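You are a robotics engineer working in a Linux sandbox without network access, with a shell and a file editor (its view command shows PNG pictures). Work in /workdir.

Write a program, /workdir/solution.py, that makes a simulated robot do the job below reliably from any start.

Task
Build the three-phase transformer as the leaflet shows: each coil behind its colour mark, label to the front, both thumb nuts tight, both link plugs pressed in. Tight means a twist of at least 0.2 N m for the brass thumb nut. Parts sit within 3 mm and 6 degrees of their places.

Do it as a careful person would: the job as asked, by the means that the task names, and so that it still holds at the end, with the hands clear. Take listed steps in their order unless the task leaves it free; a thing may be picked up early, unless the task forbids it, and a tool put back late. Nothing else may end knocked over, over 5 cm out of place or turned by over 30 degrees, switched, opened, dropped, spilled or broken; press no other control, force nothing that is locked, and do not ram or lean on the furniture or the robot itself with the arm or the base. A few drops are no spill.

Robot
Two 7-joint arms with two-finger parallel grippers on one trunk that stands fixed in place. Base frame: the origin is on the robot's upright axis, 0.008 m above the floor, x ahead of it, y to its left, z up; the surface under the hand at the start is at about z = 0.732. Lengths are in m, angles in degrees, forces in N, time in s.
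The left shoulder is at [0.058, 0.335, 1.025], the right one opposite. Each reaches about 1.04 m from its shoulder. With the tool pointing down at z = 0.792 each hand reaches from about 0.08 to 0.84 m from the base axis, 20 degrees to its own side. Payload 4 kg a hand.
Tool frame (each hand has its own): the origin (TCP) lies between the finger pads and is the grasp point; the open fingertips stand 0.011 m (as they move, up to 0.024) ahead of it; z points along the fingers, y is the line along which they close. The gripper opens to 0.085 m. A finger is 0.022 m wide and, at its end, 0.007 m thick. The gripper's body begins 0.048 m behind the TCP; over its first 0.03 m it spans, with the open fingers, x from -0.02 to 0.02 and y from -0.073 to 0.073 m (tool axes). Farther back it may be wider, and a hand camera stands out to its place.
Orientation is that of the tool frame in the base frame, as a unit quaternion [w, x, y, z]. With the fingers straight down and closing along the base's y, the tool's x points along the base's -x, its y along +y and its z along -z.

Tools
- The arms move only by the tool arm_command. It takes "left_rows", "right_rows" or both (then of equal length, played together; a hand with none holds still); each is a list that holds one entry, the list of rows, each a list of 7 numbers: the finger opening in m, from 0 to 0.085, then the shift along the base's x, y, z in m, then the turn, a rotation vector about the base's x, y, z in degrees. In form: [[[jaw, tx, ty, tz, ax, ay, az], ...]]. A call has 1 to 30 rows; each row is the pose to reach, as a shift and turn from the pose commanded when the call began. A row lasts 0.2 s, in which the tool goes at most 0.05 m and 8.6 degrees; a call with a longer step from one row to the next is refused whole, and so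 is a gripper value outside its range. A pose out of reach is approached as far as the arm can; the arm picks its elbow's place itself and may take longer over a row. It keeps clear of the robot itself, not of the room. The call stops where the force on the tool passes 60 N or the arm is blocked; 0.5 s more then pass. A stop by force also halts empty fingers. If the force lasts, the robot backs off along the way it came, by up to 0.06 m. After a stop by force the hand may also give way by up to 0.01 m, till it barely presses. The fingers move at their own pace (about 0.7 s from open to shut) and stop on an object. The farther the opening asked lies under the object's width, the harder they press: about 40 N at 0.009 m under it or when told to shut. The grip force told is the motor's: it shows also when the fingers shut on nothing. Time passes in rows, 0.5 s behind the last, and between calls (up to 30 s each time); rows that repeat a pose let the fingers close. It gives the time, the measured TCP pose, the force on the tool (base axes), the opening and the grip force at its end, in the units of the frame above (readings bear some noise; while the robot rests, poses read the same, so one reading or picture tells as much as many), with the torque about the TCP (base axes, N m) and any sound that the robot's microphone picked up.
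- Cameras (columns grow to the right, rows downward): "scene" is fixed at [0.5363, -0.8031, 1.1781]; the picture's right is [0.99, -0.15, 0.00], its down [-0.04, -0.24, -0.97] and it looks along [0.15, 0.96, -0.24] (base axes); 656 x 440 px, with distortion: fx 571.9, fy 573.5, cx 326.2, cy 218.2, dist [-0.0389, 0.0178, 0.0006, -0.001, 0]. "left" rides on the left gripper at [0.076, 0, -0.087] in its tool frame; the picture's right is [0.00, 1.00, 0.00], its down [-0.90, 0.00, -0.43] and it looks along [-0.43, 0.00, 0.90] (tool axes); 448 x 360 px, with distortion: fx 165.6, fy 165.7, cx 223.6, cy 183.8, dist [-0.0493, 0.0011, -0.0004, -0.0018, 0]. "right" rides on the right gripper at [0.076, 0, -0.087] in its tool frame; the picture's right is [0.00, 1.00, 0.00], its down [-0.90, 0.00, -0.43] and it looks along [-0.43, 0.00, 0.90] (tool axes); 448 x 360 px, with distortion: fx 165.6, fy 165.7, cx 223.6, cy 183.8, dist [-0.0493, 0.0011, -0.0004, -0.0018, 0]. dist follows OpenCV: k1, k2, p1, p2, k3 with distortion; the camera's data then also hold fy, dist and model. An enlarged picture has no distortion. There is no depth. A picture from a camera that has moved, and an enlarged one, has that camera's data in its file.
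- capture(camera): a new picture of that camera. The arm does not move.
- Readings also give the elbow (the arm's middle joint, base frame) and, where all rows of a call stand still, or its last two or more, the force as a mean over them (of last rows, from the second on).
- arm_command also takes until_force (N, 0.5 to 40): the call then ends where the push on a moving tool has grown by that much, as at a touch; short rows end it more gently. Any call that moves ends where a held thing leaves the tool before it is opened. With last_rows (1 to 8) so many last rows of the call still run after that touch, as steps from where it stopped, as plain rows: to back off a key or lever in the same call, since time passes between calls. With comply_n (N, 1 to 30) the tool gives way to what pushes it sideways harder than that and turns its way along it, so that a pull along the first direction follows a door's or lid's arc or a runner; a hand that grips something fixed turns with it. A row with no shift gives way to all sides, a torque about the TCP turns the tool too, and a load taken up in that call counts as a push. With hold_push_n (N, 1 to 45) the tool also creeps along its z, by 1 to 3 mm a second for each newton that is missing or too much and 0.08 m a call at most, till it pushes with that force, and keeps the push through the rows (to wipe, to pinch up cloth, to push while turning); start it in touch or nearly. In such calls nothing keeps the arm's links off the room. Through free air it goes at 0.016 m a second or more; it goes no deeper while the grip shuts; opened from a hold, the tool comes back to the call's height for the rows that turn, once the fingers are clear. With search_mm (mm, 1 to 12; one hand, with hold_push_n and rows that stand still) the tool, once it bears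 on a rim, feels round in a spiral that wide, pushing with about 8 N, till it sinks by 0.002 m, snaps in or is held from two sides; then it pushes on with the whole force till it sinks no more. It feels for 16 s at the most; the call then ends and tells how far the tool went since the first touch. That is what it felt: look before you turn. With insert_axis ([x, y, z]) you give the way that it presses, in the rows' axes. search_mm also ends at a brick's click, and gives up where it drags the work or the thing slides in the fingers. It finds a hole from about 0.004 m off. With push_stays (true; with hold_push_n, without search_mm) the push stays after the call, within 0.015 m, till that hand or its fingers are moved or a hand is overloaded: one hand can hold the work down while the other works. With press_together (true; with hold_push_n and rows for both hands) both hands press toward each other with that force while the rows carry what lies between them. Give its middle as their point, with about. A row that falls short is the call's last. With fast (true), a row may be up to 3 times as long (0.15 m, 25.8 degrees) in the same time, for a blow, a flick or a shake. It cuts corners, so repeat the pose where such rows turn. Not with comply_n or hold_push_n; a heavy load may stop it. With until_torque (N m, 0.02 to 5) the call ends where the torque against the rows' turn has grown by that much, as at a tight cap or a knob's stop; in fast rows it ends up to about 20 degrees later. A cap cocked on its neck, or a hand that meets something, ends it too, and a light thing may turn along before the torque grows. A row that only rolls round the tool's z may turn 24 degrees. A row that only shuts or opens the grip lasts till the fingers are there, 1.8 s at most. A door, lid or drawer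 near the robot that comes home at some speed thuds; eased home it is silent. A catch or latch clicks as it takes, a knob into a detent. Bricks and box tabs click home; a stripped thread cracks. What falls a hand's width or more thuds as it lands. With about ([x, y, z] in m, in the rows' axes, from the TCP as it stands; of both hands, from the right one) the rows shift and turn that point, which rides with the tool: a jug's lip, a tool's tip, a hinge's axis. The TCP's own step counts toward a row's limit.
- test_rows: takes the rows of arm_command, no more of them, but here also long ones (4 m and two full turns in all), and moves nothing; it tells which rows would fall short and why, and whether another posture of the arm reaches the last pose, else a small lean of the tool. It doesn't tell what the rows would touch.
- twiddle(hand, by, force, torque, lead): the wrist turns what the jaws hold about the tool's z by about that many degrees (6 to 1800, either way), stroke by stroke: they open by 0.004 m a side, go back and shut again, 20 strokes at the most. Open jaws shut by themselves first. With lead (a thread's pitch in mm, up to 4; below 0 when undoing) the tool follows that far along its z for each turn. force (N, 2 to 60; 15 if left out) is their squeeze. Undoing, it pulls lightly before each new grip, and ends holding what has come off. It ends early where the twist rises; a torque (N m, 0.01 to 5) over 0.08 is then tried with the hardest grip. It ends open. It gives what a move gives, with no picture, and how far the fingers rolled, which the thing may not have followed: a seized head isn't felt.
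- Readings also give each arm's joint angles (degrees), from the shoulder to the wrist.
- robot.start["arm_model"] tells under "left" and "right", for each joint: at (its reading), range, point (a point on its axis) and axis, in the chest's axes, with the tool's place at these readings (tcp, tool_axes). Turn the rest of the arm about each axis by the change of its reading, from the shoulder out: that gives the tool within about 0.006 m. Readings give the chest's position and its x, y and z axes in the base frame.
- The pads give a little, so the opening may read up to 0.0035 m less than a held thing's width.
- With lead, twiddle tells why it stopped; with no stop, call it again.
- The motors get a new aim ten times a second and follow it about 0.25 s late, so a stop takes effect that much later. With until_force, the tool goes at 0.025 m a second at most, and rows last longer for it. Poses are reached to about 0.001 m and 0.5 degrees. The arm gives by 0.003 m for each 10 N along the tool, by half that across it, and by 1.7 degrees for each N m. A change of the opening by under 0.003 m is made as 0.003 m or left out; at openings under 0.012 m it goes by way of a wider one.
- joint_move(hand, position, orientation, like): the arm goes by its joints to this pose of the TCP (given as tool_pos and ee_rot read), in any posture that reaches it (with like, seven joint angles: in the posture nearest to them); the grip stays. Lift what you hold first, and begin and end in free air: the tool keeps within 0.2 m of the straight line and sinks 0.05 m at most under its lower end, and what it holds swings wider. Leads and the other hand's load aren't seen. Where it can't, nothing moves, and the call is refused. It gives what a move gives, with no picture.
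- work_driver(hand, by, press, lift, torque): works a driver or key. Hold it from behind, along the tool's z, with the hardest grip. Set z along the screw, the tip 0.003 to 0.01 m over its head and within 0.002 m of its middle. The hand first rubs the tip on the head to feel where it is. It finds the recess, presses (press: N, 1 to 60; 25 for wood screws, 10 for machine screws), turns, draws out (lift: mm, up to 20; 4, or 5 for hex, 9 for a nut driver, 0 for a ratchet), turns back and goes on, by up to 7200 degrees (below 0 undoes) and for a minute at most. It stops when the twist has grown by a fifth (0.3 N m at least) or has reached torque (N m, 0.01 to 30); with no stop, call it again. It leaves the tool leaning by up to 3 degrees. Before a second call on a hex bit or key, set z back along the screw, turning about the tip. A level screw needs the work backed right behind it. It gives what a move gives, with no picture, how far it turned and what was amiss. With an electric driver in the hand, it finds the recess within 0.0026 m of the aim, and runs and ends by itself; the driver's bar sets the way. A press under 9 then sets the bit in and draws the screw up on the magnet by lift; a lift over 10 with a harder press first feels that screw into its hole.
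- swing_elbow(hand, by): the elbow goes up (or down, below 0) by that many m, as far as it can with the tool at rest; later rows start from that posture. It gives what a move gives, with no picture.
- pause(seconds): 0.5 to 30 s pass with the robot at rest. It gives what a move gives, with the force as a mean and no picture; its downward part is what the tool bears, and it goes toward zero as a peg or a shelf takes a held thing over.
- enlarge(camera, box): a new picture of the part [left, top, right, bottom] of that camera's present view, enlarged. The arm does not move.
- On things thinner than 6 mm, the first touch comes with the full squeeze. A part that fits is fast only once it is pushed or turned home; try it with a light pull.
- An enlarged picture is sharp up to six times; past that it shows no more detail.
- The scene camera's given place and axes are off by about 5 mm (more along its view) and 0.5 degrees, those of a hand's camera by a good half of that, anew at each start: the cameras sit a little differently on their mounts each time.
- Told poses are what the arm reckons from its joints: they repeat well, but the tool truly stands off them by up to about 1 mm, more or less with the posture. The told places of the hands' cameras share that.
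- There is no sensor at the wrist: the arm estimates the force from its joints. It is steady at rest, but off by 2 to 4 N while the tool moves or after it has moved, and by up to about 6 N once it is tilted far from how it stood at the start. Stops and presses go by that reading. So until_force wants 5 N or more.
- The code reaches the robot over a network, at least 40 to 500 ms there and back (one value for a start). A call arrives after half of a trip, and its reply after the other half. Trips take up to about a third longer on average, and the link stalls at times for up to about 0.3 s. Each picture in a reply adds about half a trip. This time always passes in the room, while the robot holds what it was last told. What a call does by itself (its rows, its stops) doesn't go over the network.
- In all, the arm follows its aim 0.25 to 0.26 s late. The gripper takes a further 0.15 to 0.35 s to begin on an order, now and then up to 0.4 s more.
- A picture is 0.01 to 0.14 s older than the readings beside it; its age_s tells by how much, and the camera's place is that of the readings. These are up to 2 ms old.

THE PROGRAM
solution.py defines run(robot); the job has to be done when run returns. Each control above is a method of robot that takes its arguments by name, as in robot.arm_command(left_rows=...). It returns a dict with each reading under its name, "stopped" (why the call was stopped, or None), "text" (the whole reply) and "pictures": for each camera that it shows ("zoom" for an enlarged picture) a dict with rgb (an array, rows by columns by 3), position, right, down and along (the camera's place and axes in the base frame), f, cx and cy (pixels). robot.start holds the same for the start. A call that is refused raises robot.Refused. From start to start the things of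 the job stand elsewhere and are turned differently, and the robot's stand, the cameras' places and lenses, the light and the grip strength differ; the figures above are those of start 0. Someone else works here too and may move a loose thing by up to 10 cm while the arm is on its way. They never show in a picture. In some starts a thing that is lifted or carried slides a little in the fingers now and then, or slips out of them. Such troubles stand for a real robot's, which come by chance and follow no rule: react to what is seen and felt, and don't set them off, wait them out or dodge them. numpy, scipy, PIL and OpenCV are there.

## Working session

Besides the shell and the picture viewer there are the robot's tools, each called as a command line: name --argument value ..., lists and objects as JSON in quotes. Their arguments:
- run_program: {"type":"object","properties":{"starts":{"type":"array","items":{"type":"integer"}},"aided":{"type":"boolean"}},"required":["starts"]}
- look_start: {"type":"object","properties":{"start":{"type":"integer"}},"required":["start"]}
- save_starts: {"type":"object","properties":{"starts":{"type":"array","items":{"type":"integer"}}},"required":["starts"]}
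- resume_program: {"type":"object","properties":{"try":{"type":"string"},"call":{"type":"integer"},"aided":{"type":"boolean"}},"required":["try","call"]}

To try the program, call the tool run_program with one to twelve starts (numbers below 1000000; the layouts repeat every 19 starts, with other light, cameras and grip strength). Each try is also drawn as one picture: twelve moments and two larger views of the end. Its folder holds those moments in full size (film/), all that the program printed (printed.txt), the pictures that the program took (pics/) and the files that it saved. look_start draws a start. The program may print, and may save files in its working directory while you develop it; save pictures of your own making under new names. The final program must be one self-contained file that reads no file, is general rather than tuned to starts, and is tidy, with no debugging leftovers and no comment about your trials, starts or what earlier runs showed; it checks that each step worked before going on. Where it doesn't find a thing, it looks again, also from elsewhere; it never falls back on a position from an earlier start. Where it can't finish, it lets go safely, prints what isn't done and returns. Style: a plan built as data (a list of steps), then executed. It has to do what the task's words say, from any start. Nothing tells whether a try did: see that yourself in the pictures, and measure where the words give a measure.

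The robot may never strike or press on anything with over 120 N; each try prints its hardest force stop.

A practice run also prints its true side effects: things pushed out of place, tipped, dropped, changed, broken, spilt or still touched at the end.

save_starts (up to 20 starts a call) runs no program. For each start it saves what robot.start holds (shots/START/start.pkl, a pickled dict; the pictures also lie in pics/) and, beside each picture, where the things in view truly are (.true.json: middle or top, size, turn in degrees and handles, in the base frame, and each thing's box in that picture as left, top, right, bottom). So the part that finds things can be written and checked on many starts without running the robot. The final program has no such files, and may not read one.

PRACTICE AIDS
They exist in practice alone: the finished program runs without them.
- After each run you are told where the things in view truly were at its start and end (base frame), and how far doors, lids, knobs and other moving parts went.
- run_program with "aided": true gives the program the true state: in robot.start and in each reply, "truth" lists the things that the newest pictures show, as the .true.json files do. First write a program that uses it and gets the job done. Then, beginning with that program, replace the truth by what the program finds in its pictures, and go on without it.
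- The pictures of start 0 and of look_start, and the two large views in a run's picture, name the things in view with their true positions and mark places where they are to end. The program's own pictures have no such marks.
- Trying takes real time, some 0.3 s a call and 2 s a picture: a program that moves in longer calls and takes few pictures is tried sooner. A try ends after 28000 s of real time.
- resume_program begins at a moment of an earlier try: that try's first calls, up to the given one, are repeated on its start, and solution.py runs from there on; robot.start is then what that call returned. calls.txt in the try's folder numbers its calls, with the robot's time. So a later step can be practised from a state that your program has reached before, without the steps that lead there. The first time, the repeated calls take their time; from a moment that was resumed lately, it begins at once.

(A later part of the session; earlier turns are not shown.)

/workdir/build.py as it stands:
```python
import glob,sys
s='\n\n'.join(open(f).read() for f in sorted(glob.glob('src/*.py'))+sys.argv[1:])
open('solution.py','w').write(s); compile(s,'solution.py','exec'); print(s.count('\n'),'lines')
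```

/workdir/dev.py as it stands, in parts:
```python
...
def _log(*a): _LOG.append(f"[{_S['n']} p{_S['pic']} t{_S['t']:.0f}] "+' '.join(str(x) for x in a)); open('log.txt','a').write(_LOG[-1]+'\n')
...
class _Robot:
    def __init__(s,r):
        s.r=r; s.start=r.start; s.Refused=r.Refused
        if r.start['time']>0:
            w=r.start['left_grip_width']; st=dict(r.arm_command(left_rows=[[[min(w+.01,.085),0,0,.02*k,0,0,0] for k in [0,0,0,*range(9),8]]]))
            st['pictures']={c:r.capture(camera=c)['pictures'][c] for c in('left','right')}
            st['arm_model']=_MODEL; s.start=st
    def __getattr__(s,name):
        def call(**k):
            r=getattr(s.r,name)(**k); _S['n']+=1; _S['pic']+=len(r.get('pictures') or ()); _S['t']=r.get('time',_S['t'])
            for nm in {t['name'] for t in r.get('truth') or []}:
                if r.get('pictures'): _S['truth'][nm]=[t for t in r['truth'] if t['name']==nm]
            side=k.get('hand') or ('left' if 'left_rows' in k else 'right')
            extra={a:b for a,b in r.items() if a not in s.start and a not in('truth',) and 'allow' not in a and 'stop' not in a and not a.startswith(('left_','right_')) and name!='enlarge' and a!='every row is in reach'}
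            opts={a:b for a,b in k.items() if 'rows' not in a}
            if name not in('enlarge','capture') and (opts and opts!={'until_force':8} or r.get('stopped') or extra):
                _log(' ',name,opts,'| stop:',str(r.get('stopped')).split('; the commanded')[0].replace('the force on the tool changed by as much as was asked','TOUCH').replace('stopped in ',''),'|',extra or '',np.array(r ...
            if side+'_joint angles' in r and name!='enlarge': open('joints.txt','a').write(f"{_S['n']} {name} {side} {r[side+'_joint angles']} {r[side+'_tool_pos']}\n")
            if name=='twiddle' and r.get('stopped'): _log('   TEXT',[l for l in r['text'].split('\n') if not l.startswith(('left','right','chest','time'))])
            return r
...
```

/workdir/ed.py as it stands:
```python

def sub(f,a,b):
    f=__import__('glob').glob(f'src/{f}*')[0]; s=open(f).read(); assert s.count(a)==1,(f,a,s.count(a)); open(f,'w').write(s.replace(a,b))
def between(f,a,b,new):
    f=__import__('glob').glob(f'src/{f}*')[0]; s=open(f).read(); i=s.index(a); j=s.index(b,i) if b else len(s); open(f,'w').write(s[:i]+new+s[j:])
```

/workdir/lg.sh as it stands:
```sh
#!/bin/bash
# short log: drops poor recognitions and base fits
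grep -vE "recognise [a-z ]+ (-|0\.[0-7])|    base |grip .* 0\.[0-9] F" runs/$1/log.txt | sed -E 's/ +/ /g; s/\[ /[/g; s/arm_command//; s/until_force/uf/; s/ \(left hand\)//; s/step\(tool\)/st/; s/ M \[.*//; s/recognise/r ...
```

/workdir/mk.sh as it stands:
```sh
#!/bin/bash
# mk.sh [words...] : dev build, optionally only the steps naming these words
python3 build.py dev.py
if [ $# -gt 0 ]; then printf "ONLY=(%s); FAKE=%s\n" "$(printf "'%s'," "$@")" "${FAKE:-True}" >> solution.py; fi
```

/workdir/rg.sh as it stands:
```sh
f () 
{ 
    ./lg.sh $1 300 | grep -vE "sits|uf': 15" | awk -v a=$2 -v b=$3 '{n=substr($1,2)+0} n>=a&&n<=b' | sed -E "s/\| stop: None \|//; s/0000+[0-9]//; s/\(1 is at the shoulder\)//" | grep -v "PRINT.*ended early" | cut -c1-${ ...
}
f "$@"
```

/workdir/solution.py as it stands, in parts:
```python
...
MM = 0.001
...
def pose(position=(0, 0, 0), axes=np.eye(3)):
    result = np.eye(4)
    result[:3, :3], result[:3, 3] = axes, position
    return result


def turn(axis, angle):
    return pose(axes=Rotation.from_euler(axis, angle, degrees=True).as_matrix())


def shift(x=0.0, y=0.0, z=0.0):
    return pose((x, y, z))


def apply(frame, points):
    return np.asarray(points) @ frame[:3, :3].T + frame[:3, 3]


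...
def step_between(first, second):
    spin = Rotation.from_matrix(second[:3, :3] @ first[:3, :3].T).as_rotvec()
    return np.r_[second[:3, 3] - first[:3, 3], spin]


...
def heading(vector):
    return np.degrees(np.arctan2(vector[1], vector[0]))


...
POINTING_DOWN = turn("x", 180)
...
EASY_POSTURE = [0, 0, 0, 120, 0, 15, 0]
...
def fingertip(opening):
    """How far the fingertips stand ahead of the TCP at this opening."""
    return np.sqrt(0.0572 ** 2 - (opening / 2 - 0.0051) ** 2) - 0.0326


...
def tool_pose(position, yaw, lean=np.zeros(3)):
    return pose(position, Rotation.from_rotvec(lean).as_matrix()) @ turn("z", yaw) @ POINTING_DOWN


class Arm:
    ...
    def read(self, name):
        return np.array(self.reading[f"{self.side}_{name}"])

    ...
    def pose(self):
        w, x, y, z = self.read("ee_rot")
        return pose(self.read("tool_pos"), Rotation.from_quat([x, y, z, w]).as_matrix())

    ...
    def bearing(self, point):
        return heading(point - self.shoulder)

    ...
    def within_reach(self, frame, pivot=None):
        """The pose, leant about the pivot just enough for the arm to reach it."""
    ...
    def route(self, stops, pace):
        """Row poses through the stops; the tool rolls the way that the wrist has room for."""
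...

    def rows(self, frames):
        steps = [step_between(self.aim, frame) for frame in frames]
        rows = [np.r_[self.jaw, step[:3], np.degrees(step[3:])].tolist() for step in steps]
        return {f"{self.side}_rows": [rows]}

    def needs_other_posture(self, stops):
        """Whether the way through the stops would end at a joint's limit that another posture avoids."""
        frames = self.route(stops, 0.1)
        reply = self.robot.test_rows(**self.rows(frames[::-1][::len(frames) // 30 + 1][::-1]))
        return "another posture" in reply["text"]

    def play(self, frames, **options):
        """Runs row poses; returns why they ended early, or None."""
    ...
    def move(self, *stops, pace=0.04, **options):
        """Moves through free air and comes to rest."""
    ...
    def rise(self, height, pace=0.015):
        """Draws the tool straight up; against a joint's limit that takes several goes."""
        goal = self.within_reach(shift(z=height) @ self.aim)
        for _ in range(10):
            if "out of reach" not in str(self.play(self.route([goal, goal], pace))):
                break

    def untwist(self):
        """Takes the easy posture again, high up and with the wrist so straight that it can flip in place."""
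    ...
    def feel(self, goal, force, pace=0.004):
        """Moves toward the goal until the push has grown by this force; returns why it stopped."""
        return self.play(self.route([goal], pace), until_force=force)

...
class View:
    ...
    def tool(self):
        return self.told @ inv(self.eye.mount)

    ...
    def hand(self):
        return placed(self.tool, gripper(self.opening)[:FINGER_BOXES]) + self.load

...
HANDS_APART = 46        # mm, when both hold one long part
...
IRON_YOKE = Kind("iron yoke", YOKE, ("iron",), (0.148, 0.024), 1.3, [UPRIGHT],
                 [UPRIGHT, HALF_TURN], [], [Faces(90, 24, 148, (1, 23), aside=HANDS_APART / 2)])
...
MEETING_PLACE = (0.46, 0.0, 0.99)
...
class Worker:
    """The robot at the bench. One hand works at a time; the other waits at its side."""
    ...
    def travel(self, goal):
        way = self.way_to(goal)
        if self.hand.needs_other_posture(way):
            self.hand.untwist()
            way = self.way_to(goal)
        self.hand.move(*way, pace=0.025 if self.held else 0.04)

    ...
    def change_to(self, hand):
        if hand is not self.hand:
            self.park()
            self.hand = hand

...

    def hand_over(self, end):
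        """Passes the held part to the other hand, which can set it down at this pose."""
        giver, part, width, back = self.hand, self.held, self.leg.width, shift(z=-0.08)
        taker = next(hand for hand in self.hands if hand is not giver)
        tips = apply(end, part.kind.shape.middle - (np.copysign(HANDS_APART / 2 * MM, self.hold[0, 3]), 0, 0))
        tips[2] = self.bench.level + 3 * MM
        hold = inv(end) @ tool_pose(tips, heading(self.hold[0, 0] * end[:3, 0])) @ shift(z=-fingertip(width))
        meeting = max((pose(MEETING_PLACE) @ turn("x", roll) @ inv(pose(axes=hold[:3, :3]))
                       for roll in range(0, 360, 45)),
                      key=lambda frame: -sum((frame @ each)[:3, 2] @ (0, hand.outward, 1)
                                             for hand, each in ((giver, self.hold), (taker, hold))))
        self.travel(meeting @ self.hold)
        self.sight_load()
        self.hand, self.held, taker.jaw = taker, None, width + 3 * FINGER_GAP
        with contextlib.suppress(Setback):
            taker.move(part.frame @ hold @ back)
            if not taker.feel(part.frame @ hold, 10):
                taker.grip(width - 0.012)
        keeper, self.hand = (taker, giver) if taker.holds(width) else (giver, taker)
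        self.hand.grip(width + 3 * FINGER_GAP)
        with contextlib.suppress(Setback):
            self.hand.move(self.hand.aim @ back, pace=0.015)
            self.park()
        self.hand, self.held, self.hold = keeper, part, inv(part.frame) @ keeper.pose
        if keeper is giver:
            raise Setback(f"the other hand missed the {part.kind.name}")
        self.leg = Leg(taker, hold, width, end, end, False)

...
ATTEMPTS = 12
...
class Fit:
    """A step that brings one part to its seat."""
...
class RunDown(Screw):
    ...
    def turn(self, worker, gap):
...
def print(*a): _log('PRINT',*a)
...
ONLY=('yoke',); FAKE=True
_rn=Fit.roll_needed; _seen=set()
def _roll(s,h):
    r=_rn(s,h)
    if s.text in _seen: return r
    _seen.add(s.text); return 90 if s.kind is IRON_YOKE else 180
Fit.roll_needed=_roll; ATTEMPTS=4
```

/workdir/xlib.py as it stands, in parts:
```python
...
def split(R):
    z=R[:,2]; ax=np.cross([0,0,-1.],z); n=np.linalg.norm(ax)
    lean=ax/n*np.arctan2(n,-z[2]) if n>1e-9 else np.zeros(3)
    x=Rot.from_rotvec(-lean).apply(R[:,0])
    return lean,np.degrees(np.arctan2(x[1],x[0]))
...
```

```bash
cd /workdir && ./rg.sh 030_start3 90 99 250 | grep -v "fol \|rec "; ./rg.sh 030_start3 124 131 250| grep -v "fol \|rec "; ./rg.sh 030_start0 90 97 250| grep -v "fol \|rec "; awk '$1>=53&&$1<=68 || $1>=90&&$1<=99' runs/030_start3/joints.txt | sed 's/arm_command //; s/,//g'; echo; awk '$1>=50&&$1<=55 || $1>=104&&$1<=122' runs/030_start201/joints.txt| sed 's/arm_command //; s/,//g'
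```

```text
[95 p26 t145]  {}  {'right hand out of reach, approached as far as the arm can': 'row 9 (row 9: the arm would meet the other arm; short by 0.021 m and 5.0 degrees)'} [413.1 -247.4 995.7] F [1.0, 1.1, -0.1]
[99 p26 t153] PRINT Could not lay the yoke on the limbs: the other hand missed the iron yoke
[129 p34 t199]  {}  {'right hand out of reach, approached as far as the arm can': 'row 11 (row 11: the arm would meet the other arm; short by 0.015 m and 4.0 degrees)'} [416.5 -239.6 996.4] F [0.8, 0.6, 0.5]
[131 p34 t203]  {}  {'right hand out of reach, approached as far as the arm can': 'row 3 (row 3: the arm would meet the other arm; short by 0.013 m and 0.0 degrees)'} [416.3 -216.3 1008.7] F [1.2, 0.9, -0.7]
[131 p34 t203] PRINT Could not lay the yoke on the limbs: the other hand missed the iron yoke
[95 p26 t140]  {}  {'right hand out of reach, approached as far as the arm can': 'row 7 (row 7: the arm would meet the other arm; short by 0.004 m and 1.0 degrees)'} [406.3 -272.8 1008.8] F [0.4, 0.7, -1.0]
[97 p26 t147]  {}  {'right hand out of reach, approached as far as the arm can': 'row 3 (row 3: the arm would meet the other arm; short by 0.012 m and 0.0 degrees)'} [405.4 -257.6 1032.3] F [0.2, 1.2, -1.1]
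[97 p26 t147] PRINT Could not lay the yoke on the limbs: the other hand missed the iron yoke
54 left [-10.9 25.5 -11.8 98.9 -31.9 60.3 11.5] [0.4971 0.1829 0.9693]
55 left [-2.7 26.3 -21.3 99.5 -44.8 51.6 12.2] [0.4832 0.0189 1.0099]
58 right [26.1 14.2 22.8 104.6 -54.8 69.9 19.3] [0.4369 -0.0585 1.0664]
59 right [32.0 20.2 21.0 108.5 -62.6 60.2 24.1] [0.4363 -0.0026 1.0094]
60 right [31.9 20.2 20.9 108.6 -62.8 60.3 24.5] [0.4365 -0.0023 1.0097]
61 left [-2.9 26.4 -21.3 99.6 -44.9 51.6 12.4] [0.4831 0.0196 1.0095]
62 left [-9.3 21.0 -19.4 95.4 -42.4 64.3 10.8] [0.4834 0.0756 1.0659]
64 left [-23.6 5.7 6.9 99.9 -0.7 74.7 -29.8] [0.3599 0.5004 1.05]
66 right [59.4 34.5 16.2 105.1 -13.4 42.5 55.1] [0.3531 0.0012 0.8274]
67 right [59.4 34.5 16.2 105.1 -13.4 42.5 55.1] [0.3529 0.0011 0.8273]
91 left [-25.3 30.7 -56.1 107.1 -26.3 38.6 -3.8] [0.4371 0.019 1.0085]
92 left [-25.3 30.7 -56.1 107.1 -26.2 38.6 -3.8] [0.4371 0.0189 1.0086]
95 right [68.1 41.8 39.0 93.7 23.9 86.3 -31.4] [0.4131 -0.2474 0.9957]
96 right [68.2 41.8 39.0 93.7 23.9 86.3 -31.4] [0.4133 -0.2475 0.9958]
97 right [70.0 43.5 37.8 79.7 22.1 99.7 -28.6] [0.4137 -0.1797 1.0373]
99 right [29.6 9.6 69.7 101.1 -9.1 75.7 -3.7] [0.3605 -0.5003 1.0506]

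50 left [-66.0 62.1 -38.8 72.0 40.2 59.2 43.7] [0.4595 0.769 0.7592]
51 left [-66.4 62.1 -39.1 72.1 40.0 59.0 44.0] [0.4596 0.769 0.7595]
52 left [-66.7 57.9 -41.8 69.2 37.9 66.5 46.0] [0.4601 0.7693 0.8195]
54 left [-14.9 26.4 -41.5 105.0 41.1 71.5 -34.3] [0.4476 0.3513 0.9478]
55 left [60.5 56.2 17.3 40.1 16.3 117.3 -42.4] [0.4375 -0.0006 1.0054]
104 left [9.6 66.2 30.2 52.5 -30.1 67.6 -71.5] [0.7223 0.3443 0.7591]
105 left [9.4 62.0 30.9 49.9 -28.4 73.9 -72.7] [0.7225 0.345 0.8194]
107 left [-16.0 43.0 -12.5 107.0 -69.0 69.5 36.8] [0.4988 0.0961 0.9624]
108 left [-17.9 52.7 -23.7 119.7 -83.7 72.1 78.1] [0.437 0.0263 0.9901]
111 right [-6.5 25.8 26.3 106.5 -51.7 90.8 -27.8] [0.433 -0.2619 1.0149]
112 right [-9.8 51.8 -0.2 108.8 -80.1 93.3 70.6] [0.4853 -0.0924 0.9887]
113 right [-2.2 51.6 -4.6 110.2 -88.8 86.6 71.3] [0.4838 -0.012 0.9895]
114 right [-2.2 51.6 -4.6 110.2 -88.8 86.6 71.3] [0.4837 -0.0119 0.9896]
115 left [-18.0 52.8 -23.8 119.6 -83.7 72.2 78.3] [0.4371 0.0265 0.9906]
116 left [-26.7 52.0 -19.3 118.0 -72.6 78.6 74.6] [0.4366 0.1061 0.9901]
118 left [-21.3 5.7 9.7 99.8 -1.2 74.8 -28.8] [0.36 0.5006 1.0499]
119 left [-21.3 5.7 9.6 99.8 -1.1 74.8 -28.9] [0.36 0.5003 1.0498]
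121 right [34.2 32.1 14.4 106.8 -39.2 41.5 88.5] [0.4528 -0.0534 0.8545]
122 right [49.2 38.3 22.5 100.8 -20.0 44.8 85.2] [0.444 -0.0641 0.8192]
```

```bash
cd /workdir && python3 - <<'EOF'
from ed import *
between('70','    def hand_over(self, end):','        self.travel(meeting @ self.hold)','''    def hand_over(self, end):
        """Passes the held part to the other hand, which can set it down at this pose."""
        giver, part, width, back = self.hand, self.held, self.leg.width, shift(z=-0.08)
        taker = next(hand for hand in self.hands if hand is not giver)
        tips = apply(end, part.kind.shape.middle - (np.copysign(HANDS_APART / 2 * MM, self.hold[0, 3]), 0, 0))
        tips = inv(end) @ tool_pose((*tips[:2], self.bench.level + 3 * MM), heading(end[:3, 0]))

        def strain(meeting, hold):
            """Least where both hands point down and inward with their cameras on the far side."""
            tools = {giver: meeting @ self.hold, taker: meeting @ hold}
            return sum(tool[:3, 2] @ (0, hand.outward, 1) - tool[0, 0] / 10 for hand, tool in tools.items())

        meeting, hold = min(((pose(MEETING_PLACE) @ turn("x", roll) @ way, tips @ shift(z=-fingertip(width)) @ side)
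                             for roll in range(0, 360, 45) for way in part.kind.alike for side in part.kind.alike),
                            key=lambda choice: strain(*choice))
''')
between('30','    def rows(self, frames):','    def needs_other','''    def rows(self, frames):
        """The poses as rows, with turns that count on past half a turn."""
        rows, before = [], np.zeros(3)
        for frame in frames:
            step = step_between(self.aim, frame)
            spin = np.degrees(step[3:])
            before = min(spin, spin * (1 - 360 / max(norm(spin), 1e-9)), key=lambda spin: norm(spin - before))
            rows.append(np.r_[self.jaw, step[:3], before].tolist())
        return {f"{self.side}_rows": [rows]}

''')
s=open('dev.py').read()
s=s.replace("            r=getattr(s.r,name)(**k); _S['n']+=1;","            try: r=getattr(s.r,name)(**k)\n            except s.Refused as e: _log('REFUSED',name,e); raise\n            _S['n']+=1;")
open('dev.py','w').write(s)
open('roll.py','w').write('''_rn=Fit.roll_needed; _seen=set()
def _roll(s,h):
    r=_rn(s,h)
    if s.text in _seen: return r
    _seen.add(s.text); return 90 if s.kind is IRON_YOKE else 180
Fit.roll_needed=_roll; ATTEMPTS=4
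_lu=Worker.line_up
def _line(w,*a):
    if w.held.kind not in _seen: _seen.add(w.held.kind); w.hand.untwist()
    return _lu(w,*a)
Worker.line_up=_line
''')
EOF
./mk.sh yoke; cat roll.py >> solution.py
```

```text
2067 lines
```

run_program --starts '[201,0,3]' --aided true

```text
start 201: the program ran to its end; ended at 443 s after 264 calls; force stops 0; side effects: none; picture: runs/031_start201/film.png
truly, at the start (base frame, m): yellow coil middle [0.56, 0.621, 0.761], turned -79.0 degrees; green coil middle [0.675, 0.613, 0.761], turned 135.0 degrees; red coil middle [0.374, 0.526, 0.761], turned -81.0 degrees; iron yoke middle [0.481, 0.761, 0.747], turned 158.0 degrees; clamp bar middle [0.723, 0.367, 0.742], turned -93.0 degrees; brass thumb nut middle [0.667, 0.257, 0.743], turned -171.0 degrees; link plug middle [0.587, 0.218, 0.749], turned -78.0 degrees; brass thumb nut middle [0.767, 0.223, 0.743], turned -48.0 degrees; link plug middle [0.611, 0.217, 0.761], turned -78.0 degrees; transformer base middle [0.573, 0.398, 0.802], turned -78.0 degrees; burnt coil middle [0.785, -0.667, 0.752], turned -70.0 degrees
truly, at the end (base frame, m): yellow coil middle [0.56, 0.621, 0.761], turned -79.0 degrees; green coil middle [0.675, 0.613, 0.761], turned 135.0 degrees; red coil middle [0.374, 0.526, 0.761], turned -81.0 degrees; iron yoke middle [0.593, 0.402, 0.841], turned 102.0 degrees; clamp bar middle [0.594, 0.403, 0.85], turned -78.0 degrees; brass thumb nut middle [0.667, 0.257, 0.743], turned -171.0 degrees; link plug middle [0.587, 0.218, 0.749], turned -78.0 degrees; brass thumb nut middle [0.767, 0.223, 0.743], turned -48.0 degrees; link plug middle [0.611, 0.217, 0.761], turned -78.0 degrees; transformer base middle [0.573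, 0.398, 0.802], turned -78.0 degrees
[264 p65 t443] PRINT The transformer is built. | setbacks 0 real 332

start 0: the program ran to its end; ended at 451 s after 272 calls; force stops 0; side effects: none; picture: runs/031_start0/film.png
truly, at the start (base frame, m): yellow coil middle [0.697, 0.554, 0.758], turned -66.0 degrees; green coil middle [0.857, 0.495, 0.758], turned -74.0 degrees; red coil middle [0.524, 0.407, 0.758], turned -92.0 degrees; iron yoke middle [0.635, 0.615, 0.744], turned 14.0 degrees; clamp bar middle [0.696, 0.732, 0.74], turned -168.0 degrees; brass thumb nut middle [0.834, 0.241, 0.74], turned -91.0 degrees; link plug middle [0.714, 0.174, 0.747], turned 113.0 degrees; brass thumb nut middle [0.796, 0.143, 0.74], turned -116.0 degrees; link plug middle [0.744, 0.187, 0.759], turned -78.0 degrees; green terminal block middle [0.709, 0.064, 0.747], turned -72.0 degrees; green practice plug middle [0.189, 0.733, 0.739], turned 12.0 degrees; orange plug-in relay middle [0.723, 0.0, 0.753], turned -84.0 degrees
truly, at the end (base frame, m): yellow coil middle [0.697, 0.554, 0.758], turned -66.0 degrees; green coil middle [0.857, 0.495, 0.758], turned -74.0 degrees; red coil middle [0.524, 0.407, 0.758], turned -92.0 degrees; iron yoke middle [0.725, 0.372, 0.839], turned 102.0 degrees; clamp bar middle [0.725, 0.372, 0.848], turned 102.0 degrees; brass thumb nut middle [0.834, 0.241, 0.74], turned -91.0 degrees; link plug middle [0.714, 0.174, 0.747], turned 113.0 degrees; brass thumb nut middle [0.796, 0.143, 0.74], turned -116.0 degrees; link plug middle [0.744, 0.187, 0.759], turned -78.0 degrees; green practice plug middle [0.189, 0.733, 0.739], turned 12.0 degrees
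[272 p68 t451] PRINT The transformer is built. | setbacks 0 real 339

start 3: the program ran to its end; ended at 464 s after 268 calls; force stops 0; side effects: none; picture: runs/031_start3/film.png
truly, at the start (base frame, m): yellow coil middle [0.68, 0.32, 0.766], turned -101.0 degrees; green coil middle [0.639, 0.484, 0.766], turned 3.0 degrees; red coil middle [0.549, 0.434, 0.766], turned -65.0 degrees; iron yoke middle [0.512, 0.597, 0.752], turned -158.0 degrees; clamp bar middle [0.752, 0.317, 0.748], turned -90.0 degrees; brass thumb nut middle [0.685, 0.175, 0.748], turned -46.0 degrees; link plug middle [0.505, 0.029, 0.767], turned -89.0 degrees; brass thumb nut middle [0.7, 0.037, 0.748], turned -115.0 degrees; link plug middle [0.555, 0.03, 0.767], turned -89.0 degrees; green terminal block middle [0.497, -0.084, 0.755], turned -83.0 degrees; orange plug-in relay middle [0.498, -0.15, 0.761], turned -95.0 degrees; orange terminal block middle [0.569, -0.083, 0.755], turned -96.0 degrees; blue plug-in relay middle [0.499, -0.214, 0.761], turned -81.0 degrees; blue plug-in relay middle [0.57, -0.149, 0.761], turned -84.0 degrees; transformer base middle [0.552, 0.215, 0.808], turned -89.0 degrees; fuse cartridge middle [0.642, -0.084, 0.765], turned -89.0 degrees
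truly, at the end (base frame, m): yellow coil middle [0.668, 0.414, 0.766], turned -99.0 degrees; green coil middle [0.639, 0.484, 0.766], turned 3.0 degrees; red coil middle [0.549, 0.434, 0.766], turned -65.0 degrees; iron yoke middle [0.572, 0.214, 0.847], turned -89.0 degrees; clamp bar middle [0.572, 0.215, 0.856], turned -89.0 degrees; brass thumb nut middle [0.685, 0.175, 0.748], turned -46.0 degrees; link plug middle [0.505, 0.029, 0.767], turned -89.0 degrees; brass thumb nut middle [0.7, 0.037, 0.748], turned -115.0 degrees; link plug middle [0.555, 0.03, 0.767], turned -89.0 degrees; green practice plug middle [0.116, 0.673, 0.747], turned 1.0 degrees; blue plug-in relay middle [0.499, -0.214, 0.761], turned -81.0 degrees
[268 p65 t464] PRINT The transformer is built. | setbacks 0 real 343
```

```bash
cd /workdir && cat > ev.sh <<'EOF'
#!/bin/bash
for d in runs/$1; do echo "-- $d"; ./lg.sh ${d#runs/} 330 | grep -E "Could not|PASS|UNTWIST|test_rows|DISOWN|REFUSED|Traceback|shove${2:+|$2}" | sed -E 's/\(1 is at the shoulder\)//g; s/\{\} \| stop: None \|//; s/PRINT Could not (put|lay|press|run|find) the//; s/ (on its (limb|stud)|on the limbs|over the yoke):/:/; s/array//g; s/row [0-9, ]+\(row/(row/; s/; the commanded.*//; s/ t[0-9]+\]/]/; s/a move ended early/MEE/; s/stopped in //' | awk '{k=$0; gsub(/[-0-9. ]/,"",k)} k!=p{print} {p=k}' | cut -c1-${3:-150} | head -${4:-40}; done
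EOF
chmod +x ev.sh; ./ev.sh '031_*' sheets
```

```text
-- runs/031_start0
[45 p15] sheets True [37. 52.9 57.1 61.2 62.3 60.3 57.6 73. ]
[45 p15] PASS 90 ('left', ([23. , 0. , 26.8]), ([596.5, -138.4, 745.2]))
[83 p23] sheets False [1. 0.4 0.1 0.2 0.2 0.4 0.5 0.9]
[83 p23] PASS 90 ('left', ([23. , 0. , 26.8]), ([593.2, -132.9, 745.2]))
[121 p31] sheets True [44. 41.3 42.1 42.8 42.7 45.4 46.7 48.9]
[132 p32] UNTWIST left [-25.5 16.6 -20. 88.1 6.2 75.8 -4.9]
[152 p41] PASS 180 ('left', ([25.9, 0. , 27.7]), ([581.5, -135.5, 748.2]))
[239 p57] UNTWIST left [-13.7 15.8 -3.8 88.2 1.2 75.9 -0.8]
-- runs/031_start201
[45 p15] sheets True [46.1 48.3 51.4 56.1 57.7 59.5 60.7 60. ]
[45 p15] PASS 90 ('left', ([-23. , 0. , 26.8]), ([459.6, -83.7, 746.2]))
[83 p23] sheets False [0.3 0.3 0.3 0.7 1. 1. 0.6 0.9]
[83 p23] PASS 90 ('left', ([-23. , 0. , 26.8]), ([453.7, -74.8, 746.2]))
[120 p31] sheets True [45.1 44.2 43.6 42.6 42.3 41.4 41.6 39.8]
[131 p32] UNTWIST left [-13.2 15.6 -3.4 88.4 1.4 75.9 -0.6]
[151 p41] PASS 180 ('left', ([-23. , 0. , 26.7]), ([441.9, -77.2, 749.2]))
[235 p57] UNTWIST left [-14.3 15.7 -4.4 88.2 1.1 76. -0.5]
-- runs/031_start3
[45 p15] sheets True [49.5 57.8 60.6 60.2 59.9 60.4 61.7 56.3]
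[45 p15] PASS 90 ('left', ([-23. , 0. , 26.8]), ([366.9, 22.1, 751.8]))
[82 p23] sheets False [1.7 0.4 0.4 0.5 0.3 0.7 0.4 0.4]
[82 p23] PASS 90 ('left', ([-23. , 0. , 26.8]), ([362.8, 26. , 751.8]))
[119 p31] sheets True [50.2 46.5 45.6 46.1 43.8 45.6 47.9 49.9]
[123 p31] UNTWIST left [-30.1 18.5 -27. 86.5 8.6 76.9 -7.8]
[154 p41] PASS 180 ('left', ([23. , 0. , 35.2]), ([350.8, 25.8, 754.8]))
[239 p57] UNTWIST left [-29.2 18.2 -25.7 86.6 8.1 76.9 -7.4]
```

```bash
cd /workdir && for r in 0 201 3; do grep -E "recognise iron yoke 1\.[5-9]" runs/031_start$r/log.txt | sed -E 's/.*tilt (.*)/\1/' | uniq | tr '\n' ' '; echo; done; awk '$1>=231&&$1<=234' runs/030_start0/joints.txt; python3 build.py; cat >> solution.py <<'EOF'

def run(robot):
    r=robot.start; print(r['left_tool_pos'],r['left_joint angles'])
    way = turn("z", 10)
    x, y, z, w = Rotation.from_matrix((way @ turn("y", -45) @ POINTING_DOWN)[:3, :3]).as_quat()
    position = (np.array([.058,.335,1.025]) + apply(way, (0.49, 0, 0.05))).tolist()
    for like in (r['left_joint angles'],EASY_POSTURE,None,EASY_POSTURE):
        try:
            r=robot.joint_move(hand='left',position=position,orientation=[w,x,y,z],**({'like':list(like)} if like else {})); print(like,r['left_joint angles'],r['time'])
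        except robot.Refused as e: print(like,e)
EOF
```

```text
0/0 0/90 0/180 
0/0 0/90 0/180 
0/0 0/90 0/180 
231 arm_command left [36.0, 70.2, -26.4, 30.7, 24.9, 82.3, -151.6] [0.5799, -0.1363, 0.8187]
233 arm_command left [36.2, 53.5, -28.1, 25.4, 24.1, 92.0, -150.3] [0.58, -0.1369, 1.0503]
234 arm_command left [-51.6, 27.3, -63.1, 86.9, 24.6, 80.8, -22.9] [0.4718, 0.4086, 1.0446]
1969 lines
```

resume_program --try "030_start0" --call 233

```text
start 0: the program ran to its end; ended at 360 s after 4 calls; force stops 0; side effects: tf yoke is still touched; picture: runs/032_start0/film.png
truly, at the start (base frame, m): yellow coil middle [0.697, 0.554, 0.758], turned -66.0 degrees; green coil middle [0.857, 0.495, 0.758], turned -74.0 degrees; red coil middle [0.524, 0.407, 0.758], turned -92.0 degrees; iron yoke middle [0.635, 0.615, 0.744], turned 14.0 degrees; clamp bar middle [0.696, 0.732, 0.74], turned -168.0 degrees; brass thumb nut middle [0.834, 0.241, 0.74], turned -91.0 degrees; link plug middle [0.714, 0.174, 0.747], turned 113.0 degrees; brass thumb nut middle [0.796, 0.143, 0.74], turned -116.0 degrees; link plug middle [0.744, 0.187, 0.759], turned -78.0 degrees; green terminal block middle [0.709, 0.064, 0.747], turned -72.0 degrees; green practice plug middle [0.189, 0.733, 0.739], turned 12.0 degrees; orange plug-in relay middle [0.723, 0.0, 0.753], turned -84.0 degrees
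truly, at the end (base frame, m): yellow coil middle [0.697, 0.554, 0.758], turned -66.0 degrees; green coil middle [0.857, 0.495, 0.758], turned -74.0 degrees; red coil middle [0.524, 0.407, 0.758], turned -92.0 degrees; iron yoke middle [0.582, -0.136, 1.036], turned 102.0 degrees; clamp bar middle [0.696, 0.732, 0.74], turned -168.0 degrees; brass thumb nut middle [0.834, 0.241, 0.74], turned -91.0 degrees; link plug middle [0.714, 0.174, 0.747], turned 113.0 degrees; brass thumb nut middle [0.796, 0.143, 0.74], turned -116.0 degrees; link plug middle [0.744, 0.187, 0.759], turned -78.0 degrees; blue plug-in relay middle [0.737, -0.063, 0.753], turned -70.0 degrees; orange plug-in relay middle [0.723, 0.0, 0.753], turned -84.0 degrees; orange plug-in relay middle [0.807, -0.048, 0.753], turned -88.0 degrees; green terminal block middle [0.709, 0.064, 0.747], turned -72.0 degrees; blue plug-in relay middle [0.794, 0.015, 0.753], turned -73.0 degrees; orange terminal block middle [0.78, 0.079, 0.747], turned -85.0 degrees; fuse cartridge middle [0.878, -0.032, 0.757], turned -78.0 degrees
[0.5798, -0.1369, 1.0504] [36.2, 53.5, -28.1, 25.4, 24.1, 92.0, -150.3]
[36.2, 53.5, -28.1, 25.4, 24.1, 92.0, -150.3] it found no way there; nothing moved
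[0, 0, 0, 120, 0, 15, 0] it found no way there; nothing moved
None it found no way there; nothing moved
[0, 0, 0, 120, 0, 15, 0] it found no way there; nothing moved
```

```bash
cd /workdir && python3 - <<'EOF'
from ed import *
between('30','    def untwist(self):','    def feel(','''    def untwist(self):
        """Takes the easy posture again, high up and with the wrist so straight that it can flip in place."""
        self.rise(max(1.05 - self.aim[2, 3], 0), pace=0.03)
        ahead = pose(self.shoulder) @ turn("z", 10 * self.outward)
        straight = ahead @ shift(0.49, 0, 0.05) @ turn("y", -45) @ POINTING_DOWN
        self.play(self.route([straight @ turn("z", -self.roll_sign * self.read("joint angles")[4])], 0.04))
        x, y, z, w = Rotation.from_matrix(straight[:3, :3]).as_quat()
        with contextlib.suppress(self.robot.Refused):
            self.reading = self.robot.joint_move(hand=self.side, position=straight[:3, 3].tolist(),
                                                 orientation=[w, x, y, z], like=EASY_POSTURE)
            self.aim = self.pose
        self.move(ahead @ shift(0.42, 0, 0.02) @ POINTING_DOWN)

''')
EOF
python3 build.py && cat >> solution.py <<'EOF'

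def run(robot):
    w=Worker(robot); w.change_to(w.hands[0]); rng=np.random.default_rng(int(robot.start['left_tool_pos'][0]*1e4))
    J=lambda h: np.round(h.read('joint angles')).astype(int).tolist()
    for h in w.hands:
        w.change_to(h)
        for trial in range(9):
            why=''
            for k in range(7):
                q=np.array([rng.uniform(.42,.62),h.outward*rng.uniform(-.1,.55),rng.uniform(.93,.98)])
                v=(turn('z',h.bearing(q)+rng.uniform(-60,60))[:3,1])*-np.radians(rng.choice([0,45,55]))
                try: h.move(h.within_reach(tool_pose(q,h.bearing(q)+rng.uniform(-170,170),v)))
                except Setback as e: why=str(e).split(': ')[-1][:22]; break
                if abs(J(h)[4])>130 and norm(v)==0: break
            before=J(h); t=h.reading['time']
            try: h.untwist()
            except Setback as e: why+=' FAILED '+str(e)[-90:]
            open('out.txt','a').write(f"{h.side} {before} -> {J(h)} {h.reading['time']-t:.0f}s {why}\n")
EOF
```

```text
1969 lines
```

run_program --starts '[13,5]' --aided true

```text
start 13: the program ran to its end; ended at 883 s after 266 calls; force stops 0; side effects: none; picture: runs/033_start13/film.png
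truly, at the start (base frame, m): yellow coil middle [0.587, 0.461, 0.763], turned -79.0 degrees; green coil middle [0.726, 0.49, 0.763], turned -77.0 degrees; red coil middle [0.508, 0.463, 0.763], turned -93.0 degrees; iron yoke middle [0.389, 0.419, 0.749], turned -38.0 degrees; clamp bar middle [0.726, 0.331, 0.745], turned -63.0 degrees; brass thumb nut middle [0.758, 0.108, 0.745], turned -107.0 degrees; link plug middle [0.551, 0.06, 0.764], turned -85.0 degrees; brass thumb nut middle [0.678, 0.01, 0.745], turned -81.0 degrees; link plug middle [0.601, 0.064, 0.764], turned -85.0 degrees; blue plug-in relay middle [0.563, -0.183, 0.758], turned -77.0 degrees; orange plug-in relay middle [0.635, -0.177, 0.758], turned -95.0 degrees; transformer base middle [0.584, 0.248, 0.805], turned -85.0 degrees; orange plug-in relay middle [0.557, -0.119, 0.758], turned -91.0 degrees; fuse cartridge middle [0.707, -0.17, 0.762], turned -85.0 degrees
truly, at the end (base frame, m): yellow coil middle [0.587, 0.461, 0.763], turned -79.0 degrees; green coil middle [0.726, 0.49, 0.763], turned -77.0 degrees; red coil middle [0.508, 0.463, 0.763], turned -93.0 degrees; iron yoke middle [0.389, 0.419, 0.749], turned -38.0 degrees; clamp bar middle [0.726, 0.331, 0.745], turned -63.0 degrees; brass thumb nut middle [0.758, 0.108, 0.745], turned -107.0 degrees; link plug middle [0.551, 0.06, 0.764], turned -85.0 degrees; brass thumb nut middle [0.678, 0.01, 0.745], turned -81.0 degrees; link plug middle [0.601, 0.064, 0.764], turned -85.0 degrees; blue plug-in relay middle [0.563, -0.183, 0.758], turned -77.0 degrees; orange plug-in relay middle [0.635, -0.177, 0.758], turned -95.0 degrees; orange plug-in relay middle [0.557, -0.119, 0.758], turned -91.0 degrees; green practice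 plug middle [0.114, 0.672, 0.744], turned 5.0 degrees; fuse cartridge middle [0.707, -0.17, 0.762], turned -85.0 degrees; blue plug-in relay middle [0.629, -0.113, 0.758], turned -80.0 degrees; transformer base middle [0.584, 0.248, 0.805], turned -85.0 degrees

start 5: the program ran to its end; ended at 873 s after 241 calls; force stops 0; side effects: none; picture: runs/033_start5/film.png
truly, at the start (base frame, m): yellow coil middle [0.648, 0.367, 0.772], turned -102.0 degrees; green coil middle [0.764, 0.365, 0.772], turned -118.0 degrees; red coil middle [0.421, 0.316, 0.772], turned -52.0 degrees; iron yoke middle [0.788, 0.461, 0.758], turned -152.0 degrees; clamp bar middle [0.712, 0.201, 0.754], turned -92.0 degrees; brass thumb nut middle [0.686, 0.057, 0.754], turned -96.0 degrees; link plug middle [0.529, -0.013, 0.773], turned -92.0 degrees; brass thumb nut middle [0.684, -0.012, 0.754], turned -98.0 degrees; link plug middle [0.606, -0.008, 0.759], turned 54.0 degrees; green terminal block middle [0.515, -0.125, 0.761], turned -86.0 degrees; orange plug-in relay middle [0.512, -0.191, 0.767], turned -98.0 degrees; orange terminal block middle [0.587, -0.128, 0.761], turned -99.0 degrees; blue plug-in relay middle [0.51, -0.255, 0.767], turned -84.0 degrees; blue plug-in relay middle [0.584, -0.194, 0.767], turned -87.0 degrees; transformer base middle [0.587, 0.17, 0.814], turned -92.0 degrees; fuse cartridge middle [0.66, -0.133, 0.771], turned -92.0 degrees
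truly, at the end (base frame, m): yellow coil middle [0.648, 0.367, 0.772], turned -102.0 degrees; green coil middle [0.764, 0.365, 0.772], turned -118.0 degrees; red coil middle [0.421, 0.316, 0.772], turned -52.0 degrees; iron yoke middle [0.788, 0.461, 0.758], turned -152.0 degrees; clamp bar middle [0.712, 0.201, 0.754], turned -92.0 degrees; brass thumb nut middle [0.686, 0.057, 0.754], turned -96.0 degrees; link plug middle [0.529, -0.013, 0.773], turned -92.0 degrees; brass thumb nut middle [0.684, -0.012, 0.754], turned -98.0 degrees; link plug middle [0.606, -0.008, 0.759], turned 54.0 degrees; blue plug-in relay middle [0.51, -0.255, 0.767], turned -84.0 degrees; orange plug-in relay middle [0.582, -0.258, 0.767], turned -102.0 degrees; orange plug-in relay middle [0.512, -0.191, 0.767], turned -98.0 degrees; fuse cartridge middle [0.655, -0.261, 0.771], turned -92.0 degrees; blue plug-in relay middle [0.584, -0.194, 0.767], turned -87.0 degrees; green practice plug middle [0.176, 0.651, 0.753], turned -2.0 degrees; fuse cartridge middle [0.661, -0.197, 0.771], turned -92.0 degrees
```

```bash
cd /workdir && cat runs/033_*/out.txt | sed 's/,//g'
```

```text
left [-2 76 -115 68 -93 -118 175] -> [-7 16 5 87 -1 77 2] 26s joint 6 7 at its end 
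left [40 47 94 108 133 -81 -169] -> [7 16 24 89 -7 76 8] 20s 
left [14 36 29 79 -18 70 -135] -> [1 16 16 88 -5 77 6] 12s 
left [20 30 -15 112 -3 -15 -47] -> [-14 17 -4 87 1 77 -1] 9s 
left [-32 24 -22 100 10 58 -106] -> [-35 20 -34 86 11 78 -10] 12s 
left [27 15 30 111 171 -56 -114] -> [8 17 26 88 -7 77 8] 17s 
left [-2 79 -118 96 -90 -117 175] -> [-6 16 6 88 -2 76 3] 26s joint 6 7 at its end 
left [45 60 80 98 149 -40 -124] -> [6 16 22 88 -6 77 7] 18s 
left [-1 35 -29 83 -162 -66 42] -> [-21 16 -14 88 4 76 -3] 18s 
right [62 36 83 136 70 -47 87] -> [-6 16 7 88 -2 76 3] 15s 
right [6 13 -31 136 -77 -31 109] -> [-14 16 -4 88 1 76 0] 22s 
right [24 30 20 122 87 39 -13] -> [1 16 16 88 -5 77 6] 12s 
right [66 44 75 90 137 -80 -100] -> [8 17 26 88 -8 77 8] 16s 
right [134 -82 54 104 -99 -117 175] -> [-1 16 14 88 -4 77 5] 26s joint 6 7 at its end 
right [44 28 83 130 98 -74 -73] -> [6 16 23 89 -6 76 7] 15s 
right [-52 55 -88 145 134 52 -27] -> [-22 17 -14 88 4 76 -4] 12s joint 4 at its end (1 
right [17 39 -63 119 -93 -88 176] -> [-8 16 5 87 -1 77 2] 27s joint 7 at its end (1 
right [82 58 93 114 -50 36 -22] -> [10 17 29 89 -9 77 9] 11s 
left [-59 63 -97 116 66 40 -107] -> [-26 18 -21 87 7 76 -6] 17s 
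left [-14 20 -9 125 107 23 89] -> [-23 17 -16 87 5 77 -4] 14s 
left [-22 90 -126 104 110 117 -175] -> [-16 17 -6 87 2 77 -1] 18s joint 6 7 at its end 
left [-76 28 -59 145 9 -25 89] -> [-28 18 -23 87 8 76 -7] 11s joint 4 at its end (1 
left [-48 55 -73 103 -152 -28 32] -> [-21 17 -14 87 4 76 -3] 16s 
left [-7 28 56 135 -83 81 4] -> [15 18 35 88 -10 77 11] 12s 
left [22 54 -59 55 44 89 113] -> [-30 18 -26 87 8 76 -7] 14s 
left [61 26 68 138 -7 -19 94] -> [5 16 22 88 -6 76 7] 13s 
left [60 71 100 109 -67 48 38] -> [8 17 25 88 -7 77 8] 13s 
right [-46 54 -104 139 98 88 -175] -> [-15 16 -6 87 2 76 -1] 15s joint 7 at its end (1 
right [99 40 63 107 7 25 -175] -> [10 17 28 88 -9 77 10] 17s the arm would meet the
right [-67 42 -64 120 176 7 -72] -> [-21 17 -14 87 4 77 -4] 19s 
right [27 37 22 77 -14 69 -136] -> [4 16 19 88 -5 77 6] 10s 
right [-21 35 -86 145 97 78 -82] -> [-21 17 -14 87 4 76 -3] 12s joint 4 at its end (1 
right [70 54 87 115 -44 29 -28] -> [9 17 28 88 -8 77 9] 11s 
right [70 62 100 90 119 -99 -89] -> [-5 16 8 88 -2 76 3] 15s 
right [15 65 -79 50 64 98 86] -> [-16 17 -7 87 2 77 -1] 14s 
right [-53 45 -43 104 135 -36 -90] -> [12 17 31 88 -9 77 9] 20s 
```

```bash
cd /workdir && ls && cat mk.sh && cat build.py && wc -l src/* && ./mk.sh && wc -l solution.py && ls runs | tail -20
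```

```text
bf.py
br.py
build.py
dev.py
dims.py
dims_base.py
dims_f.py
dims_nut.py
dims_parts.py
dims_plug.py
dist.py
drop.py
ed.py
ev.sh
lay.py
lg.sh
mk.sh
mont.py
off.py
pics
pp.sh
rg.sh
roll.py
runs
sb.sh
sec.sh
sheet.py
shots
solution.py
src
src_v1
src_v2
start0
t1.py
t10.py
t11.py
t12.py
t13.py
t14.py
t2.py
t3.py
t4.py
t5.py
t6.py
t7.py
t8.py
t9.py
t_torque.py
tmp
tq.py
tri.py
xlib.py
#!/bin/bash
# mk.sh [words...] : dev build, optionally only the steps naming these words
python3 build.py dev.py
if [ $# -gt 0 ]; then printf "ONLY=(%s); FAKE=%s\n" "$(printf "'%s'," "$@")" "${FAKE:-True}" >> solution.py; fi
import glob,sys
s='\n\n'.join(open(f).read() for f in sorted(glob.glob('src/*.py'))+sys.argv[1:])
open('solution.py','w').write(s); compile(s,'solution.py','exec'); print(s.count('\n'),'lines')
   17 src/00_head.py
  105 src/10_geometry.py
  193 src/20_shapes.py
  219 src/30_arm.py
  352 src/40_sight.py
  188 src/45_parts.py
   36 src/50_hand.py
  295 src/60_bench.py
  340 src/70_worker.py
  206 src/80_plan.py
 1951 total
2067 lines
2067 solution.py
027_start1
027_start12
027_start13
027_start16
027_start2
027_start4
027_start6
027_start9
028_start6
029_start13
030_start0
030_start10
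030_start201
030_start3
031_start0
031_start201
031_start3
032_start0
033_start13
033_start5
```

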